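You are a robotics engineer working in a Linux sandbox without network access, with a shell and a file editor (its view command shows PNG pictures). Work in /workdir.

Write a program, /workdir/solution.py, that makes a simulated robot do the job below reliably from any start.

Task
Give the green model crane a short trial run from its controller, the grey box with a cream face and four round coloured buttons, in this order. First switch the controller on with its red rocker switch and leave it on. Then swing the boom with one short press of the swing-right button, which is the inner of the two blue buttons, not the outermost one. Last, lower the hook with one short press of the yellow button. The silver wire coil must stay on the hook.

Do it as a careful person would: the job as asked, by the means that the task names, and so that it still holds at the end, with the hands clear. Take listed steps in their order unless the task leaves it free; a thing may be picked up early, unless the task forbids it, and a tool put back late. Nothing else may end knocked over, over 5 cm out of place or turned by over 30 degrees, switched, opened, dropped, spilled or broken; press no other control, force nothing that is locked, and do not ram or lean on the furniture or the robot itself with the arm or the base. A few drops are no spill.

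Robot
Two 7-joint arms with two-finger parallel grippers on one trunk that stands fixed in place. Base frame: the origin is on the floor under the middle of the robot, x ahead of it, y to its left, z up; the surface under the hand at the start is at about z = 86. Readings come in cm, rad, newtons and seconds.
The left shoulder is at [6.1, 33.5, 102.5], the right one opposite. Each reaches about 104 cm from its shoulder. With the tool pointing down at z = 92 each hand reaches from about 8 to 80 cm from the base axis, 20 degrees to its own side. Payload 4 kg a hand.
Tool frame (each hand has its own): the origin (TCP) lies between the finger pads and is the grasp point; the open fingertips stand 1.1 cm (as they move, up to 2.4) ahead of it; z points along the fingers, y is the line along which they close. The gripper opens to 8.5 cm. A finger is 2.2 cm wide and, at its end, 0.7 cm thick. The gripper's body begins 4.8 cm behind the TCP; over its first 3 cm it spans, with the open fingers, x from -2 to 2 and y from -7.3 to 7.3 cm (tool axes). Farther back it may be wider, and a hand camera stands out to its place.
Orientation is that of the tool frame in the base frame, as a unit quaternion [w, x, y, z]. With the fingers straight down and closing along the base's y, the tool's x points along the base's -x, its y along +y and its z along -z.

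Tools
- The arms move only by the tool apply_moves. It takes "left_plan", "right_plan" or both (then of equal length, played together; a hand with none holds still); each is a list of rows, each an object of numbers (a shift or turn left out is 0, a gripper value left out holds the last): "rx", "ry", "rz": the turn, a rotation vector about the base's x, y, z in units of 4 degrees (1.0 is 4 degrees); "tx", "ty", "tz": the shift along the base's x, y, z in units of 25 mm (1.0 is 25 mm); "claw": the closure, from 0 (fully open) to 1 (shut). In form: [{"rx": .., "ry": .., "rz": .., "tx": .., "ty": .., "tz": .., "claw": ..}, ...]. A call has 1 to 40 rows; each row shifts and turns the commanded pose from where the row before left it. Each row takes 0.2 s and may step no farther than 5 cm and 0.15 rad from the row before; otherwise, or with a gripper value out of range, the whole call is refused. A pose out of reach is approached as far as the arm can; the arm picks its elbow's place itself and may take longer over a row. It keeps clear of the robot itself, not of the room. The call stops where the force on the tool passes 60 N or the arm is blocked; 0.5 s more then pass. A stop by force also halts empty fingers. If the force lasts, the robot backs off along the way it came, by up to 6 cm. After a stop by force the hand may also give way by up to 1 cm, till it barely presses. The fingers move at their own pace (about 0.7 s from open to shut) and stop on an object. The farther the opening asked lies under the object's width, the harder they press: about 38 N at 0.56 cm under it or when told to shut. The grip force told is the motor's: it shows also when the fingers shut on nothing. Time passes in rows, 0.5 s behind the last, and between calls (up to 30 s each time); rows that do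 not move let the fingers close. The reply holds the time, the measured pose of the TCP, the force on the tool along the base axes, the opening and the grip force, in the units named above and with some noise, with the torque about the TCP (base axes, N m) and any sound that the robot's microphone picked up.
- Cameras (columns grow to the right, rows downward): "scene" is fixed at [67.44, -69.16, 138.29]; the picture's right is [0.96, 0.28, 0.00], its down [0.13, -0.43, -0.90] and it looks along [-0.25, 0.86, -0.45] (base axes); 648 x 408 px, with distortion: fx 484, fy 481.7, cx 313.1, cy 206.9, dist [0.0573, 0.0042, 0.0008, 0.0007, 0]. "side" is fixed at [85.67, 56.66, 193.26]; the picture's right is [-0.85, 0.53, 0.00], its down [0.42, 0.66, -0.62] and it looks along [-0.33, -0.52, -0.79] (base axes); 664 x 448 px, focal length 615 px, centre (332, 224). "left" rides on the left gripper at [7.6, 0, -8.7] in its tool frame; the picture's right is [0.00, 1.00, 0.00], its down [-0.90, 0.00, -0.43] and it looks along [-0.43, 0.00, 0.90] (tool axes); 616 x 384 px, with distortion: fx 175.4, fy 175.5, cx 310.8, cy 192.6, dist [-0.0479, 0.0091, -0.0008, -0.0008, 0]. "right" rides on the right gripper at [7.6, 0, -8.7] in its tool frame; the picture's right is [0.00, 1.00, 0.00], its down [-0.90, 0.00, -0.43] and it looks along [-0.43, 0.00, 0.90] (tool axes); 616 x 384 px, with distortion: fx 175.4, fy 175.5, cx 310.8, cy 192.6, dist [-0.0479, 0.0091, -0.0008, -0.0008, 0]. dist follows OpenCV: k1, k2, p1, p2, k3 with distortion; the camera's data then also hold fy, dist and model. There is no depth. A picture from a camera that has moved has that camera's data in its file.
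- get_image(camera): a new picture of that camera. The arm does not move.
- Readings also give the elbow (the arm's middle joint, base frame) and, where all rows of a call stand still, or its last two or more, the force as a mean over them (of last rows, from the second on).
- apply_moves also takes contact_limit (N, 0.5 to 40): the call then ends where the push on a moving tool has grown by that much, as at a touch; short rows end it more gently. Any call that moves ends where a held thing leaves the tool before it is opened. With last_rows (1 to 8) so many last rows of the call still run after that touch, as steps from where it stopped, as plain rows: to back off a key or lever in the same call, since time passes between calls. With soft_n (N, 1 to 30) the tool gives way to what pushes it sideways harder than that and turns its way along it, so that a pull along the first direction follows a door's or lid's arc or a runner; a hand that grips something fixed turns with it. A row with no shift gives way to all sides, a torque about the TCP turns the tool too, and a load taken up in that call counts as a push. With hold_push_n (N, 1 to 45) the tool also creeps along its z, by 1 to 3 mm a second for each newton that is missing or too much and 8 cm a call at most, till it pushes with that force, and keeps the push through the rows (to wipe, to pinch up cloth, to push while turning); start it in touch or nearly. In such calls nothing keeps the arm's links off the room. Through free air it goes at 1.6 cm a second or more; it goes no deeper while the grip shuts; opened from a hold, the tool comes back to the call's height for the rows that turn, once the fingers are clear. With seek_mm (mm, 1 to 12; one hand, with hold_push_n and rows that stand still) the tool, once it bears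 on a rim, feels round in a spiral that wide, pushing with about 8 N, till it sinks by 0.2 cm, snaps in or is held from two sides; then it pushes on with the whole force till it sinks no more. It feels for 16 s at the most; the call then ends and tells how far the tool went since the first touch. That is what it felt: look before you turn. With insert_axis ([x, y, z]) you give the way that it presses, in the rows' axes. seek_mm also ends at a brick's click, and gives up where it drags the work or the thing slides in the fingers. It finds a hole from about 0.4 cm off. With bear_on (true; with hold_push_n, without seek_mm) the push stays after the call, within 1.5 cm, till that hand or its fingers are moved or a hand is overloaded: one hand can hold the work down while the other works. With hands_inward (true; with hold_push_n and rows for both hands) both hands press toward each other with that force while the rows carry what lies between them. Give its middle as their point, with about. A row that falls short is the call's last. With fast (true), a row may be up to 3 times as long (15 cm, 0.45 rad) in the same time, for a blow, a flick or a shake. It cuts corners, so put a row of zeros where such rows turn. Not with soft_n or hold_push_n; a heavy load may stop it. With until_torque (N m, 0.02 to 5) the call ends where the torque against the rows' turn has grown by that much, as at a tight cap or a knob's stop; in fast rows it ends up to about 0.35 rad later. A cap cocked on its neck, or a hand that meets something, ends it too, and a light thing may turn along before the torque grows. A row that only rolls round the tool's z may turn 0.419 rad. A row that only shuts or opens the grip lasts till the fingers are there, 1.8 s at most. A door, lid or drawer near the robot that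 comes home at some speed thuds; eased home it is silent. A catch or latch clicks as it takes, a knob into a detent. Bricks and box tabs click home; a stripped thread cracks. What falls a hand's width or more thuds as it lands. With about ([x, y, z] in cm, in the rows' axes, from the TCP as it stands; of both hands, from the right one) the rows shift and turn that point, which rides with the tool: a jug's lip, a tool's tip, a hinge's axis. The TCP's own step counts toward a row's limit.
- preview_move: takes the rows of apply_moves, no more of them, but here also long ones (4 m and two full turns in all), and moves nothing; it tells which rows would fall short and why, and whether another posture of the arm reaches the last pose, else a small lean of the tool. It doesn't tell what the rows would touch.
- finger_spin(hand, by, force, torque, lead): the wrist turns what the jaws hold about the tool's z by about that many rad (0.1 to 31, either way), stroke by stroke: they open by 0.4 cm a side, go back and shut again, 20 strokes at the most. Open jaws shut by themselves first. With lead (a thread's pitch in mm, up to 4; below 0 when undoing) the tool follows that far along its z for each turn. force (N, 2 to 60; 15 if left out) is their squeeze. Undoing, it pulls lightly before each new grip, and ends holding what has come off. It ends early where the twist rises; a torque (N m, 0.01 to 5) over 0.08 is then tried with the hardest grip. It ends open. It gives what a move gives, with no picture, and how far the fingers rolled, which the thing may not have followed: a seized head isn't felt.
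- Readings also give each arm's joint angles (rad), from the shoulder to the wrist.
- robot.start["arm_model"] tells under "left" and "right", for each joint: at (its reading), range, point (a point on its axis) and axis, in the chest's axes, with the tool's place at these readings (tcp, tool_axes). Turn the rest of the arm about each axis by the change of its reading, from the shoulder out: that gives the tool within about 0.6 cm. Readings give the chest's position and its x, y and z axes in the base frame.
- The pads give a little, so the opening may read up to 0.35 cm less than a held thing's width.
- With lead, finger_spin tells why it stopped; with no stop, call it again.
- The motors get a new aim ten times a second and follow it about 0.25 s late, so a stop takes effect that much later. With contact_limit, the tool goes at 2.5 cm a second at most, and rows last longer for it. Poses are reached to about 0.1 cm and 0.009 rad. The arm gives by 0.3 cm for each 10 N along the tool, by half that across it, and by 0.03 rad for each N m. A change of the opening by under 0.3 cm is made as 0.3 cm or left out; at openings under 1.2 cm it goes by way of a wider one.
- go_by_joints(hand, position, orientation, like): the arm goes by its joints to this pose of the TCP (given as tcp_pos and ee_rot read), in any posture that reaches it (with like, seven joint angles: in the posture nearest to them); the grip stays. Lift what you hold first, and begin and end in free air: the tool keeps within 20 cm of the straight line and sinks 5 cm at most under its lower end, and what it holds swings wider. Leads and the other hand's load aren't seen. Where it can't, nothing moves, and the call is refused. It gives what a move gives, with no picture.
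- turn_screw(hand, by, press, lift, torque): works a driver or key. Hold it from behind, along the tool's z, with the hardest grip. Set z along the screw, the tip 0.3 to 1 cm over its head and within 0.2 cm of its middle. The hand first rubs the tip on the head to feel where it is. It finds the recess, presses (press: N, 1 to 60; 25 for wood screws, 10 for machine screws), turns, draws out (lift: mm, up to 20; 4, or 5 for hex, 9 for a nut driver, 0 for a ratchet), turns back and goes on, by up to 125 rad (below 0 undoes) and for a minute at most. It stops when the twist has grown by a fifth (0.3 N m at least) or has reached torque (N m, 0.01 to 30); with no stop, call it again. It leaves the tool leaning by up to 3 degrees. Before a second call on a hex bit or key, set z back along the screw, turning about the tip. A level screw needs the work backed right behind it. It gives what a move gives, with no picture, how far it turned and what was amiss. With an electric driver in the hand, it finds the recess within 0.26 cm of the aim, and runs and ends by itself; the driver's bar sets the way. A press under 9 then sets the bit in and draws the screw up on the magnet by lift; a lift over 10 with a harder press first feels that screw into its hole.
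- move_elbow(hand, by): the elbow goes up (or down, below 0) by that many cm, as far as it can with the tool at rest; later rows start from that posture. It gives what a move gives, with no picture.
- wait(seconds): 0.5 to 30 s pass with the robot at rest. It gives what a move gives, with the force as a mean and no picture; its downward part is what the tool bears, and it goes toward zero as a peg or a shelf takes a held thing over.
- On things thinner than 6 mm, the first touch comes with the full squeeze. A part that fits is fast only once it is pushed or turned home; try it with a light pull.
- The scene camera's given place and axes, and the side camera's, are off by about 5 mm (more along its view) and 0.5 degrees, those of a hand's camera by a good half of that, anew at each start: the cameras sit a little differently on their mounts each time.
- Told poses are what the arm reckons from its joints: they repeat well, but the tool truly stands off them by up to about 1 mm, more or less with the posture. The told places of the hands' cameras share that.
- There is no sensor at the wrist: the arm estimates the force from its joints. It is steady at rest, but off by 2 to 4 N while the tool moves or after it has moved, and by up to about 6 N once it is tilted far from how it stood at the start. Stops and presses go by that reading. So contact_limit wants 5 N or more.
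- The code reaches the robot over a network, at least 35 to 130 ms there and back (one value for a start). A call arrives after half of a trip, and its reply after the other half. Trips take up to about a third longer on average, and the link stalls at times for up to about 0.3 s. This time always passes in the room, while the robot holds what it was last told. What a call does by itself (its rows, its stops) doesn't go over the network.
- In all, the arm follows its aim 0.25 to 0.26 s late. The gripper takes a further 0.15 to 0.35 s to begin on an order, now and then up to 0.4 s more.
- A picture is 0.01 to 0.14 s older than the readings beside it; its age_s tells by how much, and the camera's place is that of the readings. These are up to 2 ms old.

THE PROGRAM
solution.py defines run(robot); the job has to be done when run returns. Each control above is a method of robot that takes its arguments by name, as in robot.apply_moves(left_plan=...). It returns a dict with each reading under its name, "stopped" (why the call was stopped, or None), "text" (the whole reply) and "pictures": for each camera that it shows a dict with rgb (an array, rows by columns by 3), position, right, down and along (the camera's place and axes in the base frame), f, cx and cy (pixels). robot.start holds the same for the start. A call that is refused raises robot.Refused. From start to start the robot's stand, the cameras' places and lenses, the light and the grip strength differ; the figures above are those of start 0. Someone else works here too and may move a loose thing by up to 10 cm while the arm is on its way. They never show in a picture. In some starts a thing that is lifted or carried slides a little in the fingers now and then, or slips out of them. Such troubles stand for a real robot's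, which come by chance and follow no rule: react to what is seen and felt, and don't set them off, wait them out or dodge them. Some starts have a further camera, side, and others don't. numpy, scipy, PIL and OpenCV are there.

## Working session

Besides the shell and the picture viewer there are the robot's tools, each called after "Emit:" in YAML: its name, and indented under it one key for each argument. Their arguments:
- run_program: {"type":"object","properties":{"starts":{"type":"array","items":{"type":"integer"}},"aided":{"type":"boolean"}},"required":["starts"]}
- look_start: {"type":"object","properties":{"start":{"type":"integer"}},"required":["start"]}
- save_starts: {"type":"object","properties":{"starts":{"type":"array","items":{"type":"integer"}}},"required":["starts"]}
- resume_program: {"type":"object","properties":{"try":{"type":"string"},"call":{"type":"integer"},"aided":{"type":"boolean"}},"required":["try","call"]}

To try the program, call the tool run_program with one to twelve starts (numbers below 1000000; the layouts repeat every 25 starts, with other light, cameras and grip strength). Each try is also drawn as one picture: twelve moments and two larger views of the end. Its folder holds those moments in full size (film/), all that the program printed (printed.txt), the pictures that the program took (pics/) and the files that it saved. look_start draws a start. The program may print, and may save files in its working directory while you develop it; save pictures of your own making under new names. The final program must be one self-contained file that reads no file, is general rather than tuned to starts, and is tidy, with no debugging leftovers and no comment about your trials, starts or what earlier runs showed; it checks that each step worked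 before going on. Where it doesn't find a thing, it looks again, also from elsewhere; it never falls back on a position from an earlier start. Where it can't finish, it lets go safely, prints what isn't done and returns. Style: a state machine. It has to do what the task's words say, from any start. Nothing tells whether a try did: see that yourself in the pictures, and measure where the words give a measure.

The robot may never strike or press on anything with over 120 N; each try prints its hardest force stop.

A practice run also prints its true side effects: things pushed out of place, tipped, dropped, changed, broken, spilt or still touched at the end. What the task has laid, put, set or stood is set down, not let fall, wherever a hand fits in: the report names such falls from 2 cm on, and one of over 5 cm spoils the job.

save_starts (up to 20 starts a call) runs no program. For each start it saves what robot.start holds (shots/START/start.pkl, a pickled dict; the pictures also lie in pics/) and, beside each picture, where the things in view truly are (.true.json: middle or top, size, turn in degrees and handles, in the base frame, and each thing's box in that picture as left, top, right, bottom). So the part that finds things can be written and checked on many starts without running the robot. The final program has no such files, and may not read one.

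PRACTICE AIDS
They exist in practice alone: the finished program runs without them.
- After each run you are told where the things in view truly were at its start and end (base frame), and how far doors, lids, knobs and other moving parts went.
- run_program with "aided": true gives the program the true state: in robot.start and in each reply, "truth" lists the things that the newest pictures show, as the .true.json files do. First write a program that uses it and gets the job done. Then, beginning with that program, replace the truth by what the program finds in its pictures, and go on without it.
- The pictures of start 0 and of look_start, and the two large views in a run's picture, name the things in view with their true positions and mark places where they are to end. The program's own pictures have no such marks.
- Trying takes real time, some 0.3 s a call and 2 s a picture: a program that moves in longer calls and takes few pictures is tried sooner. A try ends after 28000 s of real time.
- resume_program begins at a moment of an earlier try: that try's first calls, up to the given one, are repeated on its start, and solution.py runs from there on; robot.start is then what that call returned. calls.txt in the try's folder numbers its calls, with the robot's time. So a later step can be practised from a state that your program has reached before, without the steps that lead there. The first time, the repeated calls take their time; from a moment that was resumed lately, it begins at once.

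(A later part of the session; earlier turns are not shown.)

Emit:
run_program:
  starts: [2,3,5,8,9,11]

```text
start 2: the program ran to its end; ended at 46 s after 36 calls; force stops 0; side effects: none; picture: runs/009_start2/film.png
truly, at the start (base frame, cm): crane power switch middle [67.9, 7.3, 90.3], turned to -12.0 degrees (shut -12.0, open 12.0); swing right button middle [64.2, 4.4, 90.3], slid to -0.0 (shut 0.0, open 0.3); hook down button middle [64.2, -3.0, 90.3], slid to -0.0 (shut 0.0, open 0.3); solder coil middle [72.3, -20.5, 91.7], turned -118.0 degrees; hook up button middle [64.2, 0.0, 90.3], slid to -0.0 (shut 0.0, open 0.3); speed dial middle [67.7, -2.5, 90.7], turned to -0.0 degrees (shut -60.0, open 60.0); crane hook middle [72.3, -20.5, 93.7], turned to -0.0 degrees (shut -100.0, open 100.0); control cable middle [66.7, -12.7, 86.3]; connector box middle [70.2, -20.9, 88.0], turned -85.0 degrees; crane controller middle [65.8, 2.2, 88.0], turned -90.0 degrees; swing left button middle [64.2, 7.4, 90.3], slid to -0.0 (shut 0.0, open 0.3); blue shop towel middle [47.3, 46.3, 86.1], its own corners [[36.6, 56.0, 86.2], [37.4, 36.2, 86.1], [57.3, 37.0, 86.1], [56.5, 56.7, 86.2]], 100% lying open; crane controller cord middle [61.7, 35.1, 87.0]; driver board middle [72.2, -18.1, 87.0], turned -90.0 degrees; crane boom middle [77.0, -25.4, 95.2], turned to -0.0 degrees (shut 0.0, open 360.0); dark red supply wire middle [74.9, -20.6, 88.7]
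truly, at the end (base frame, cm): crane power switch middle [67.9, 7.1, 90.3], turned to 12.0 degrees (shut -12.0, open 12.0); swing right button middle [64.2, 4.4, 90.3], slid to -0.0 (shut 0.0, open 0.3); hook down button middle [64.2, -3.0, 90.3], slid to -0.0 (shut 0.0, open 0.3); solder coil middle [74.9, -18.8, 90.6], turned -141.0 degrees; hook up button middle [64.2, 0.0, 90.3], slid to -0.0 (shut 0.0, open 0.3); hoist line middle [74.9, -18.8, 98.8], slid to 0.39 (shut -1.5, open 2.4); speed dial middle [67.7, -2.5, 90.7], turned to 0.0 degrees (shut -60.0, open 60.0); control cable middle [66.7, -12.7, 86.3]; hoist line middle [74.9, -18.8, 96.9], slid to 0.77 (shut -3.0, open 4.6); hoist line middle [74.9, -18.8, 95.1], slid to 1.16 (shut -4.4, open 6.9); connector box middle [70.2, -20.9, 88.0], turned -85.0 degrees; crane controller middle [65.8, 2.2, 88.0], turned -90.0 degrees; crane hook middle [74.9, -18.8, 92.6], turned to -0.1 degrees (shut -100.0, open 100.0); swing left button middle [64.2, 7.4, 90.3], slid to -0.0 (shut 0.0, open 0.3); red wire middle [72.5, -18.1, 87.9]; blue shop towel middle [47.3, 46.3, 86.1], its own corners [[36.6, 56.0, 86.2], [37.4, 36.2, 86.1], [57.3, 37.0, 86.1], [56.5, 56.7, 86.2]], 100% lying open
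truly, parts that move: crane power switch turns from -12 (shut) to 12 (open) degrees: -12 at the start, -12 to 12 on the way, 12 at the end; swing right button slides from 0 (shut) to 3 (open) mm: -0 at the start, -0 to -0 on the way, -0 at the end; hook down button slides from 0 (shut) to 3 (open) mm: -0 at the start, -0 to -0 on the way, -0 at the end; hook up button slides from 0 (shut) to 3 (open) mm: -0 at the start, -0 to -0 on the way, -0 at the end; speed dial turns from -60 (shut) to 60 (open) degrees: -0 at the start, -0 to -0 on the way, 0 at the end; crane hook turns from -100 (shut) to 100 (open) degrees: -0 at the start, -0.1 to -0 on the way, -0.1 at the end; swing left button slides from 0 (shut) to 3 (open) mm: -0 at the start, -0 to -0 on the way, -0 at the end; crane boom turns from 0 (shut) to 360 (open) degrees: -0 at the start, -22.8 to -0 on the way, -22.8 at the end
The boom moved by 1.3 cm in the picture.
The hook moved by 1.2 cm in the picture.
Coil: 1.6 cm2 seen under the hook.
Trial run done.

start 3: the program ran to its end; ended at 46 s after 36 calls; force stops 0; side effects: none; picture: runs/009_start3/film.png
truly, at the start (base frame, cm): crane power switch middle [67.9, 2.3, 90.3], turned to -12.0 degrees (shut -12.0, open 12.0); swing right button middle [64.2, -0.6, 90.3], slid to -0.0 (shut 0.0, open 0.3); hook down button middle [64.2, -8.0, 90.3], slid to -0.0 (shut 0.0, open 0.3); solder coil middle [72.3, -25.5, 91.7], turned -118.0 degrees; swing left button middle [64.2, 2.4, 90.3], slid to -0.0 (shut 0.0, open 0.3); crane controller cord middle [61.7, 30.1, 87.0]; hook up button middle [64.2, -5.0, 90.3], slid to -0.0 (shut 0.0, open 0.3); blue shop towel middle [47.3, 41.3, 86.1], its own corners [[36.6,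 51.0, 86.2], [37.4, 31.2, 86.1], [57.3, 32.0, 86.1], [56.5, 51.7, 86.2]], 100% lying open; crane controller middle [65.8, -2.8, 88.0], turned -90.0 degrees; practice circuit board middle [71.8, 17.0, 86.5], turned -90.0 degrees; speed dial middle [67.7, -7.5, 90.7], turned to -0.0 degrees (shut -60.0, open 60.0); heat dial middle [80.9, 18.5, 92.9], turned to -60.0 degrees (shut -60.0, open 60.0); soldering station switch middle [80.9, 24.0, 92.5], turned to -12.0 degrees (shut -12.0, open 12.0)
truly, at the end (base frame, cm): crane power switch middle [67.9, 2.1, 90.3], turned to 12.0 degrees (shut -12.0, open 12.0); swing right button middle [64.2, -0.6, 90.3], slid to -0.0 (shut 0.0, open 0.3); hook down button middle [64.2, -8.0, 90.3], slid to -0.0 (shut 0.0, open 0.3); solder coil middle [75.0, -23.8, 90.6], turned -142.0 degrees; swing left button middle [64.2, 2.4, 90.3], slid to -0.0 (shut 0.0, open 0.3); crane controller cord middle [61.7, 30.1, 87.0]; hook up button middle [64.2, -5.0, 90.3], slid to -0.0 (shut 0.0, open 0.3); blue shop towel middle [47.3, 41.3, 86.1], its own corners [[36.6, 51.0, 86.2], [37.4, 31.2, 86.1], [57.3, 32.0, 86.1], [56.5, 51.7, 86.2]], 100% lying open; crane controller middle [65.8, -2.8, 88.0], turned -90.0 degrees; practice circuit board middle [71.8, 17.0, 86.5], turned -90.0 degrees; speed dial middle [67.7, -7.5, 90.7], turned to -0.0 degrees (shut -60.0, open 60.0); heat dial middle [80.9, 18.5, 92.9], turned to -60.0 degrees (shut -60.0, open 60.0); soldering station switch middle [80.9, 24.0, 92.5], turned to -12.0 degrees (shut -12.0, open 12.0)
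truly, parts that move: crane power switch turns from -12 (shut) to 12 (open) degrees: -12 at the start, -12 to 12 on the way, 12 at the end; swing right button slides from 0 (shut) to 3 (open) mm: -0 at the start, -0 to -0 on the way, -0 at the end; hook down button slides from 0 (shut) to 3 (open) mm: -0 at the start, -0 to -0 on the way, -0 at the end; swing left button slides from 0 (shut) to 3 (open) mm: -0 at the start, -0 to -0 on the way, -0 at the end; hook up button slides from 0 (shut) to 3 (open) mm: -0 at the start, -0 to -0 on the way, -0 at the end; speed dial turns from -60 (shut) to 60 (open) degrees: -0 at the start, -0 to -0 on the way, -0 at the end; heat dial turns from -60 (shut) to 60 (open) degrees: -60 at the start, -60 to -60 on the way, -60 at the end; soldering station switch turns from -12 (shut) to 12 (open) degrees: -12 at the start, -12 to -12 on the way, -12 at the end
The boom moved by 1.3 cm in the picture.
The hook moved by 1.3 cm in the picture.
Coil: 1.9 cm2 seen under the hook.
Trial run done.

start 5: the program ran to its end; ended at 52 s after 36 calls; force stops 0; side effects: none; picture: runs/009_start5/film.png
truly, at the start (base frame, cm): crane power switch middle [62.9, 2.3, 90.3], turned to -12.0 degrees (shut -12.0, open 12.0); swing right button middle [59.2, -0.6, 90.3], slid to -0.0 (shut 0.0, open 0.3); hook down button middle [59.2, -8.0, 90.3], slid to -0.0 (shut 0.0, open 0.3); solder coil middle [67.3, -25.5, 91.7], turned -118.0 degrees; swing left button middle [59.2, 2.4, 90.3], slid to -0.0 (shut 0.0, open 0.3); hook up button middle [59.2, -5.0, 90.3], slid to -0.0 (shut 0.0, open 0.3); speed dial middle [62.7, -7.5, 90.7], turned to -0.0 degrees (shut -60.0, open 60.0); control cable middle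 [61.7, -17.7, 86.3]; connector box middle [65.2, -25.9, 88.0], turned -85.0 degrees; crane boom middle [72.0, -30.4, 95.2], turned to -0.0 degrees (shut 0.0, open 360.0); crane controller middle [60.8, -2.8, 88.0], turned -90.0 degrees; crane controller cord middle [56.7, 30.1, 87.0]; driver board middle [67.2, -23.1, 87.0], turned -90.0 degrees; dark red supply wire middle [69.9, -25.7, 88.7]; servo lead middle [71.4, -25.3, 89.3]; model crane middle [71.4, -32.0, 89.8], turned -90.0 degrees
truly, at the end (base frame, cm): crane power switch middle [62.9, 2.1, 90.3], turned to 12.0 degrees (shut -12.0, open 12.0); swing right button middle [59.2, -0.6, 90.3], slid to -0.0 (shut 0.0, open 0.3); hook down button middle [59.2, -8.0, 90.3], slid to -0.0 (shut 0.0, open 0.3); solder coil middle [70.0, -23.8, 90.5], turned -141.0 degrees; hoist line middle [70.0, -23.8, 98.7], slid to 0.4 (shut -1.5, open 2.4); hoist line middle [70.0, -23.8, 96.9], slid to 0.79 (shut -3.0, open 4.6); swing left button middle [59.2, 2.4, 90.3], slid to -0.0 (shut 0.0, open 0.3); hook up button middle [59.2, -5.0, 90.3], slid to -0.0 (shut 0.0, open 0.3); hoist line middle [70.0, -23.8, 95.1], slid to 1.19 (shut -4.4, open 6.9); speed dial middle [62.7, -7.5, 90.7], turned to -0.0 degrees (shut -60.0, open 60.0); control cable middle [61.7, -17.7, 86.3]; connector box middle [65.2, -25.9, 88.0], turned -85.0 degrees; crane hook middle [70.0, -23.8, 92.5], turned to -0.1 degrees (shut -100.0, open 100.0); crane boom middle [72.2, -30.2, 95.2], turned to -23.5 degrees (shut 0.0, open 360.0); red wire middle [67.5, -23.1, 87.9]; crane controller middle [60.8, -2.8, 88.0], turned -90.0 degrees
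truly, parts that move: crane power switch turns from -12 (shut) to 12 (open) degrees: -12 at the start, -12 to 12 on the way, 12 at the end; swing right button slides from 0 (shut) to 3 (open) mm: -0 at the start, -0 to -0 on the way, -0 at the end; hook down button slides from 0 (shut) to 3 (open) mm: -0 at the start, -0 to -0 on the way, -0 at the end; swing left button slides from 0 (shut) to 3 (open) mm: -0 at the start, -0 to -0 on the way, -0 at the end; hook up button slides from 0 (shut) to 3 (open) mm: -0 at the start, -0 to -0 on the way, -0 at the end; speed dial turns from -60 (shut) to 60 (open) degrees: -0 at the start, -0 to -0 on the way, -0 at the end; crane boom turns from 0 (shut) to 360 (open) degrees: -0 at the start, -23.5 to -0 on the way, -23.5 at the end; slewing gear turns from 0 (shut) to 360 (open) degrees: -0 at the start, -0 to -0 on the way, -0 at the end
The boom moved by 5.3 cm in the picture.
The button clicked; the hook could not be seen.
Stopped in INSPECT: the hook cannot be seen
Not done: confirm that the controller is on and the coil on the hook

start 8: the program ran to its end; ended at 48 s after 36 calls; force stops 0; side effects: none; picture: runs/009_start8/film.png
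truly, at the start (base frame, cm): crane power switch middle [62.9, 7.3, 90.3], turned to -12.0 degrees (shut -12.0, open 12.0); swing right button middle [59.2, 4.4, 90.3], slid to -0.0 (shut 0.0, open 0.3); hook down button middle [59.2, -3.0, 90.3], slid to -0.0 (shut 0.0, open 0.3); solder coil middle [67.3, -20.5, 91.7], turned -118.0 degrees; crane controller cord middle [56.7, 35.1, 87.0]; blue shop towel middle [42.3, 46.3, 86.1], its own corners [[31.6, 56.0, 86.2], [32.4, 36.2, 86.1], [52.3, 37.0, 86.1], [51.5, 56.7, 86.2]], 100% lying open; swing left button middle [59.2, 7.4, 90.3], slid to -0.0 (shut 0.0, open 0.3); hook up button middle [59.2, 0.0, 90.3], slid to -0.0 (shut 0.0, open 0.3); practice circuit board middle [66.8, 22.0, 86.5], turned -90.0 degrees; hoist line middle [67.3, -20.5, 96.3], slid to 0.0 (shut -4.4, open 6.9); speed dial middle [62.7, -2.5, 90.7], turned to -0.0 degrees (shut -60.0, open 60.0); crane controller middle [60.8, 2.2, 88.0], turned -90.0 degrees; crane hook middle [67.3, -20.5, 93.7], turned to -0.0 degrees (shut -100.0, open 100.0); control cable middle [61.7, -12.7, 86.3]; heat dial middle [75.9, 23.5, 92.9], turned to -60.0 degrees (shut -60.0, open 60.0); crane controller plug middle [60.3, 54.0, 90.3], turned -90.0 degrees
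truly, at the end (base frame, cm): crane power switch middle [62.9, 7.1, 90.3], turned to 12.0 degrees (shut -12.0, open 12.0); swing right button middle [59.2, 4.4, 90.3], slid to -0.0 (shut 0.0, open 0.3); hook down button middle [59.2, -3.0, 90.3], slid to -0.0 (shut 0.0, open 0.3); solder coil middle [70.1, -18.8, 90.6], turned -143.0 degrees; crane controller cord middle [56.7, 35.1, 87.0]; blue shop towel middle [42.3, 46.3, 86.1], its own corners [[31.6, 56.0, 86.2], [32.4, 36.2, 86.1], [52.3, 37.0, 86.1], [51.5, 56.7, 86.2]], 100% lying open; swing left button middle [59.2, 7.4, 90.3], slid to -0.0 (shut 0.0, open 0.3); hook up button middle [59.2, 0.0, 90.3], slid to -0.0 (shut 0.0, open 0.3); practice circuit board middle [66.8, 22.0, 86.5], turned -90.0 degrees; speed dial middle [62.7, -2.5, 90.7], turned to -0.0 degrees (shut -60.0, open 60.0); hoist line middle [70.1, -18.8, 98.8], slid to 0.38 (shut -1.5, open 2.4); crane controller middle [60.8, 2.2, 88.0], turned -90.0 degrees; hoist line middle [70.1, -18.8, 96.9], slid to 0.77 (shut -3.0, open 4.6); control cable middle [61.7, -12.7, 86.3]; hoist line middle [70.1, -18.8, 95.2], slid to 1.15 (shut -4.4, open 6.9); heat dial middle [75.9, 23.5, 92.9], turned to -60.0 degrees (shut -60.0, open 60.0)
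truly, parts that move: crane power switch turns from -12 (shut) to 12 (open) degrees: -12 at the start, -12 to 12 on the way, 12 at the end; swing right button slides from 0 (shut) to 3 (open) mm: -0 at the start, -0 to -0 on the way, -0 at the end; hook down button slides from 0 (shut) to 3 (open) mm: -0 at the start, -0 to -0 on the way, -0 at the end; swing left button slides from 0 (shut) to 3 (open) mm: -0 at the start, -0 to -0 on the way, -0 at the end; hook up button slides from 0 (shut) to 3 (open) mm: -0 at the start, -0 to -0 on the way, -0 at the end; hoist line slides from -44 (shut) to 69 (open) mm: 0 at the start, 0 to 11.5 on the way, 11.5 at the end; speed dial turns from -60 (shut) to 60 (open) degrees: -0 at the start, -0 to -0 on the way, -0 at the end; crane hook turns from -100 (shut) to 100 (open) degrees: -0 at the start, -0.1 to -0 on the way, -0.1 at the end
The boom moved by 1.3 cm in the picture.
The hook moved by 1.3 cm in the picture.
Coil: 1.6 cm2 seen under the hook.
Trial run done.

start 9: the program ran to its end; ended at 46 s after 36 calls; force stops 0; side effects: none; picture: runs/009_start9/film.png
truly, at the start (base frame, cm): crane power switch middle [62.9, 2.3, 90.3], turned to -12.0 degrees (shut -12.0, open 12.0); swing right button middle [59.2, -0.6, 90.3], slid to -0.0 (shut 0.0, open 0.3); hook down button middle [59.2, -8.0, 90.3], slid to -0.0 (shut 0.0, open 0.3); solder coil middle [67.3, -25.5, 91.7], turned -118.0 degrees; hook up button middle [59.2, -5.0, 90.3], slid to -0.0 (shut 0.0, open 0.3); speed dial middle [62.7, -7.5, 90.7], turned to -0.0 degrees (shut -60.0, open 60.0); hoist line middle [67.3, -25.5, 96.3], slid to 0.0 (shut -4.4, open 6.9); crane hook middle [67.3, -25.5, 93.7], turned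 to -0.0 degrees (shut -100.0, open 100.0); control cable middle [61.7, -17.7, 86.3]; crane controller middle [60.8, -2.8, 88.0], turned -90.0 degrees; swing left button middle [59.2, 2.4, 90.3], slid to -0.0 (shut 0.0, open 0.3); connector box middle [65.2, -25.9, 88.0], turned -85.0 degrees; driver board middle [67.2, -23.1, 87.0], turned -90.0 degrees; crane boom middle [72.0, -30.4, 95.2], turned to -0.0 degrees (shut 0.0, open 360.0); dark red supply wire middle [69.9, -25.7, 88.7]; servo lead middle [71.4, -25.3, 89.3]
truly, at the end (base frame, cm): crane power switch middle [62.9, 2.1, 90.3], turned to 12.0 degrees (shut -12.0, open 12.0); swing right button middle [59.2, -0.6, 90.3], slid to -0.0 (shut 0.0, open 0.3); hook down button middle [59.2, -8.0, 90.3], slid to -0.0 (shut 0.0, open 0.3); solder coil middle [70.1, -23.8, 90.6], turned -142.0 degrees; hook up button middle [59.2, -5.0, 90.3], slid to -0.0 (shut 0.0, open 0.3); speed dial middle [62.7, -7.5, 90.7], turned to -0.0 degrees (shut -60.0, open 60.0); hoist line middle [70.1, -23.8, 98.8], slid to 0.38 (shut -1.5, open 2.4); hoist line middle [70.1, -23.8, 96.9], slid to 0.75 (shut -3.0, open 4.6); control cable middle [61.7, -17.7, 86.3]; swing left button middle [59.2, 2.4, 90.3], slid to -0.0 (shut 0.0, open 0.3); crane controller middle [60.8, -2.8, 88.0], turned -90.0 degrees; hoist line middle [70.1, -23.8, 95.2], slid to 1.13 (shut -4.4, open 6.9); crane hook middle [70.1, -23.8, 92.6], turned to -0.1 degrees (shut -100.0, open 100.0); connector box middle [65.2, -25.9, 88.0], turned -85.0 degrees; red wire middle [67.5, -23.1, 87.9]; driver board middle [67.2, -23.1, 87.0], turned -90.0 degrees
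truly, parts that move: crane power switch turns from -12 (shut) to 12 (open) degrees: -12 at the start, -12 to 12 on the way, 12 at the end; swing right button slides from 0 (shut) to 3 (open) mm: -0 at the start, -0 to -0 on the way, -0 at the end; hook down button slides from 0 (shut) to 3 (open) mm: -0 at the start, -0 to -0 on the way, -0 at the end; hook up button slides from 0 (shut) to 3 (open) mm: -0 at the start, -0 to -0 on the way, -0 at the end; speed dial turns from -60 (shut) to 60 (open) degrees: -0 at the start, -0 to -0 on the way, -0 at the end; hoist line slides from -44 (shut) to 69 (open) mm: 0 at the start, 0 to 11.3 on the way, 11.3 at the end; crane hook turns from -100 (shut) to 100 (open) degrees: -0 at the start, -0.1 to -0 on the way, -0.1 at the end; swing left button slides from 0 (shut) to 3 (open) mm: -0 at the start, -0 to -0 on the way, -0 at the end
The boom moved by 1.2 cm in the picture.
The hook moved by 1.1 cm in the picture.
Stopped in INSPECT: the hook cannot be seen
Not done: confirm that the controller is on and the coil on the hook

start 11: the program ran to its end; ended at 49 s after 36 calls; force stops 0; side effects: none; picture: runs/009_start11/film.png
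truly, at the start (base frame, cm): crane power switch middle [67.9, 2.3, 90.3], turned to -12.0 degrees (shut -12.0, open 12.0); swing right button middle [64.2, -0.6, 90.3], slid to -0.0 (shut 0.0, open 0.3); hook down button middle [64.2, -8.0, 90.3], slid to -0.0 (shut 0.0, open 0.3); solder coil middle [72.3, -25.5, 91.7], turned -118.0 degrees; hook up button middle [64.2, -5.0, 90.3], slid to -0.0 (shut 0.0, open 0.3); hoist line middle [72.3, -25.5, 96.3], slid to 0.0 (shut -4.4, open 6.9); speed dial middle [67.7, -7.5, 90.7], turned to -0.0 degrees (shut -60.0, open 60.0); crane hook middle [72.3, -25.5, 93.7], turned to -0.0 degrees (shut -100.0, open 100.0); control cable middle [66.7, -17.7, 86.3]; swing left button middle [64.2, 2.4, 90.3], slid to -0.0 (shut 0.0, open 0.3); crane controller middle [65.8, -2.8, 88.0], turned -90.0 degrees; connector box middle [70.2, -25.9, 88.0], turned -85.0 degrees; driver board middle [72.2, -23.1, 87.0], turned -90.0 degrees; crane boom middle [77.0, -30.4, 95.2], turned to -0.0 degrees (shut 0.0, open 360.0); dark red supply wire middle [74.9, -25.6, 88.7]; servo lead middle [76.4, -25.3, 89.3]
truly, at the end (base frame, cm): crane power switch middle [67.9, 2.1, 90.3], turned to 12.0 degrees (shut -12.0, open 12.0); swing right button middle [64.2, -0.6, 90.3], slid to -0.0 (shut 0.0, open 0.3); hook down button middle [64.2, -8.0, 90.3], slid to -0.0 (shut 0.0, open 0.3); solder coil middle [75.0, -23.8, 90.6], turned -142.0 degrees; hook up button middle [64.2, -5.0, 90.3], slid to -0.0 (shut 0.0, open 0.3); speed dial middle [67.7, -7.5, 90.7], turned to -0.0 degrees (shut -60.0, open 60.0); hoist line middle [75.0, -23.8, 98.8], slid to 0.39 (shut -1.5, open 2.4); control cable middle [66.7, -17.7, 86.3]; hoist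 line middle [75.0, -23.8, 96.9], slid to 0.78 (shut -3.0, open 4.6); hoist line middle [75.0, -23.8, 95.1], slid to 1.16 (shut -4.4, open 6.9); swing left button middle [64.2, 2.4, 90.3], slid to -0.0 (shut 0.0, open 0.3); crane controller middle [65.8, -2.8, 88.0], turned -90.0 degrees; connector box middle [70.2, -25.9, 88.0], turned -85.0 degrees; crane hook middle [75.0, -23.8, 92.6], turned to -0.1 degrees (shut -100.0, open 100.0); red wire middle [72.5, -23.1, 87.9]; driver board middle [72.2, -23.1, 87.0], turned -90.0 degrees
truly, parts that move: crane power switch turns from -12 (shut) to 12 (open) degrees: -12 at the start, -12 to 12 on the way, 12 at the end; swing right button slides from 0 (shut) to 3 (open) mm: -0 at the start, -0 to -0 on the way, -0 at the end; hook down button slides from 0 (shut) to 3 (open) mm: -0 at the start, -0 to -0 on the way, -0 at the end; hook up button slides from 0 (shut) to 3 (open) mm: -0 at the start, -0 to -0 on the way, -0 at the end; hoist line slides from -44 (shut) to 69 (open) mm: 0 at the start, 0 to 11.6 on the way, 11.6 at the end; speed dial turns from -60 (shut) to 60 (open) degrees: -0 at the start, -0 to -0 on the way, -0 at the end; crane hook turns from -100 (shut) to 100 (open) degrees: -0 at the start, -0.1 to -0 on the way, -0.1 at the end; swing left button slides from 0 (shut) to 3 (open) mm: -0 at the start, -0 to -0 on the way, -0 at the end
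The boom moved by 1.2 cm in the picture.
The hook moved by 1.2 cm in the picture.
Coil: 1.6 cm2 seen under the hook.
Trial run done.
```

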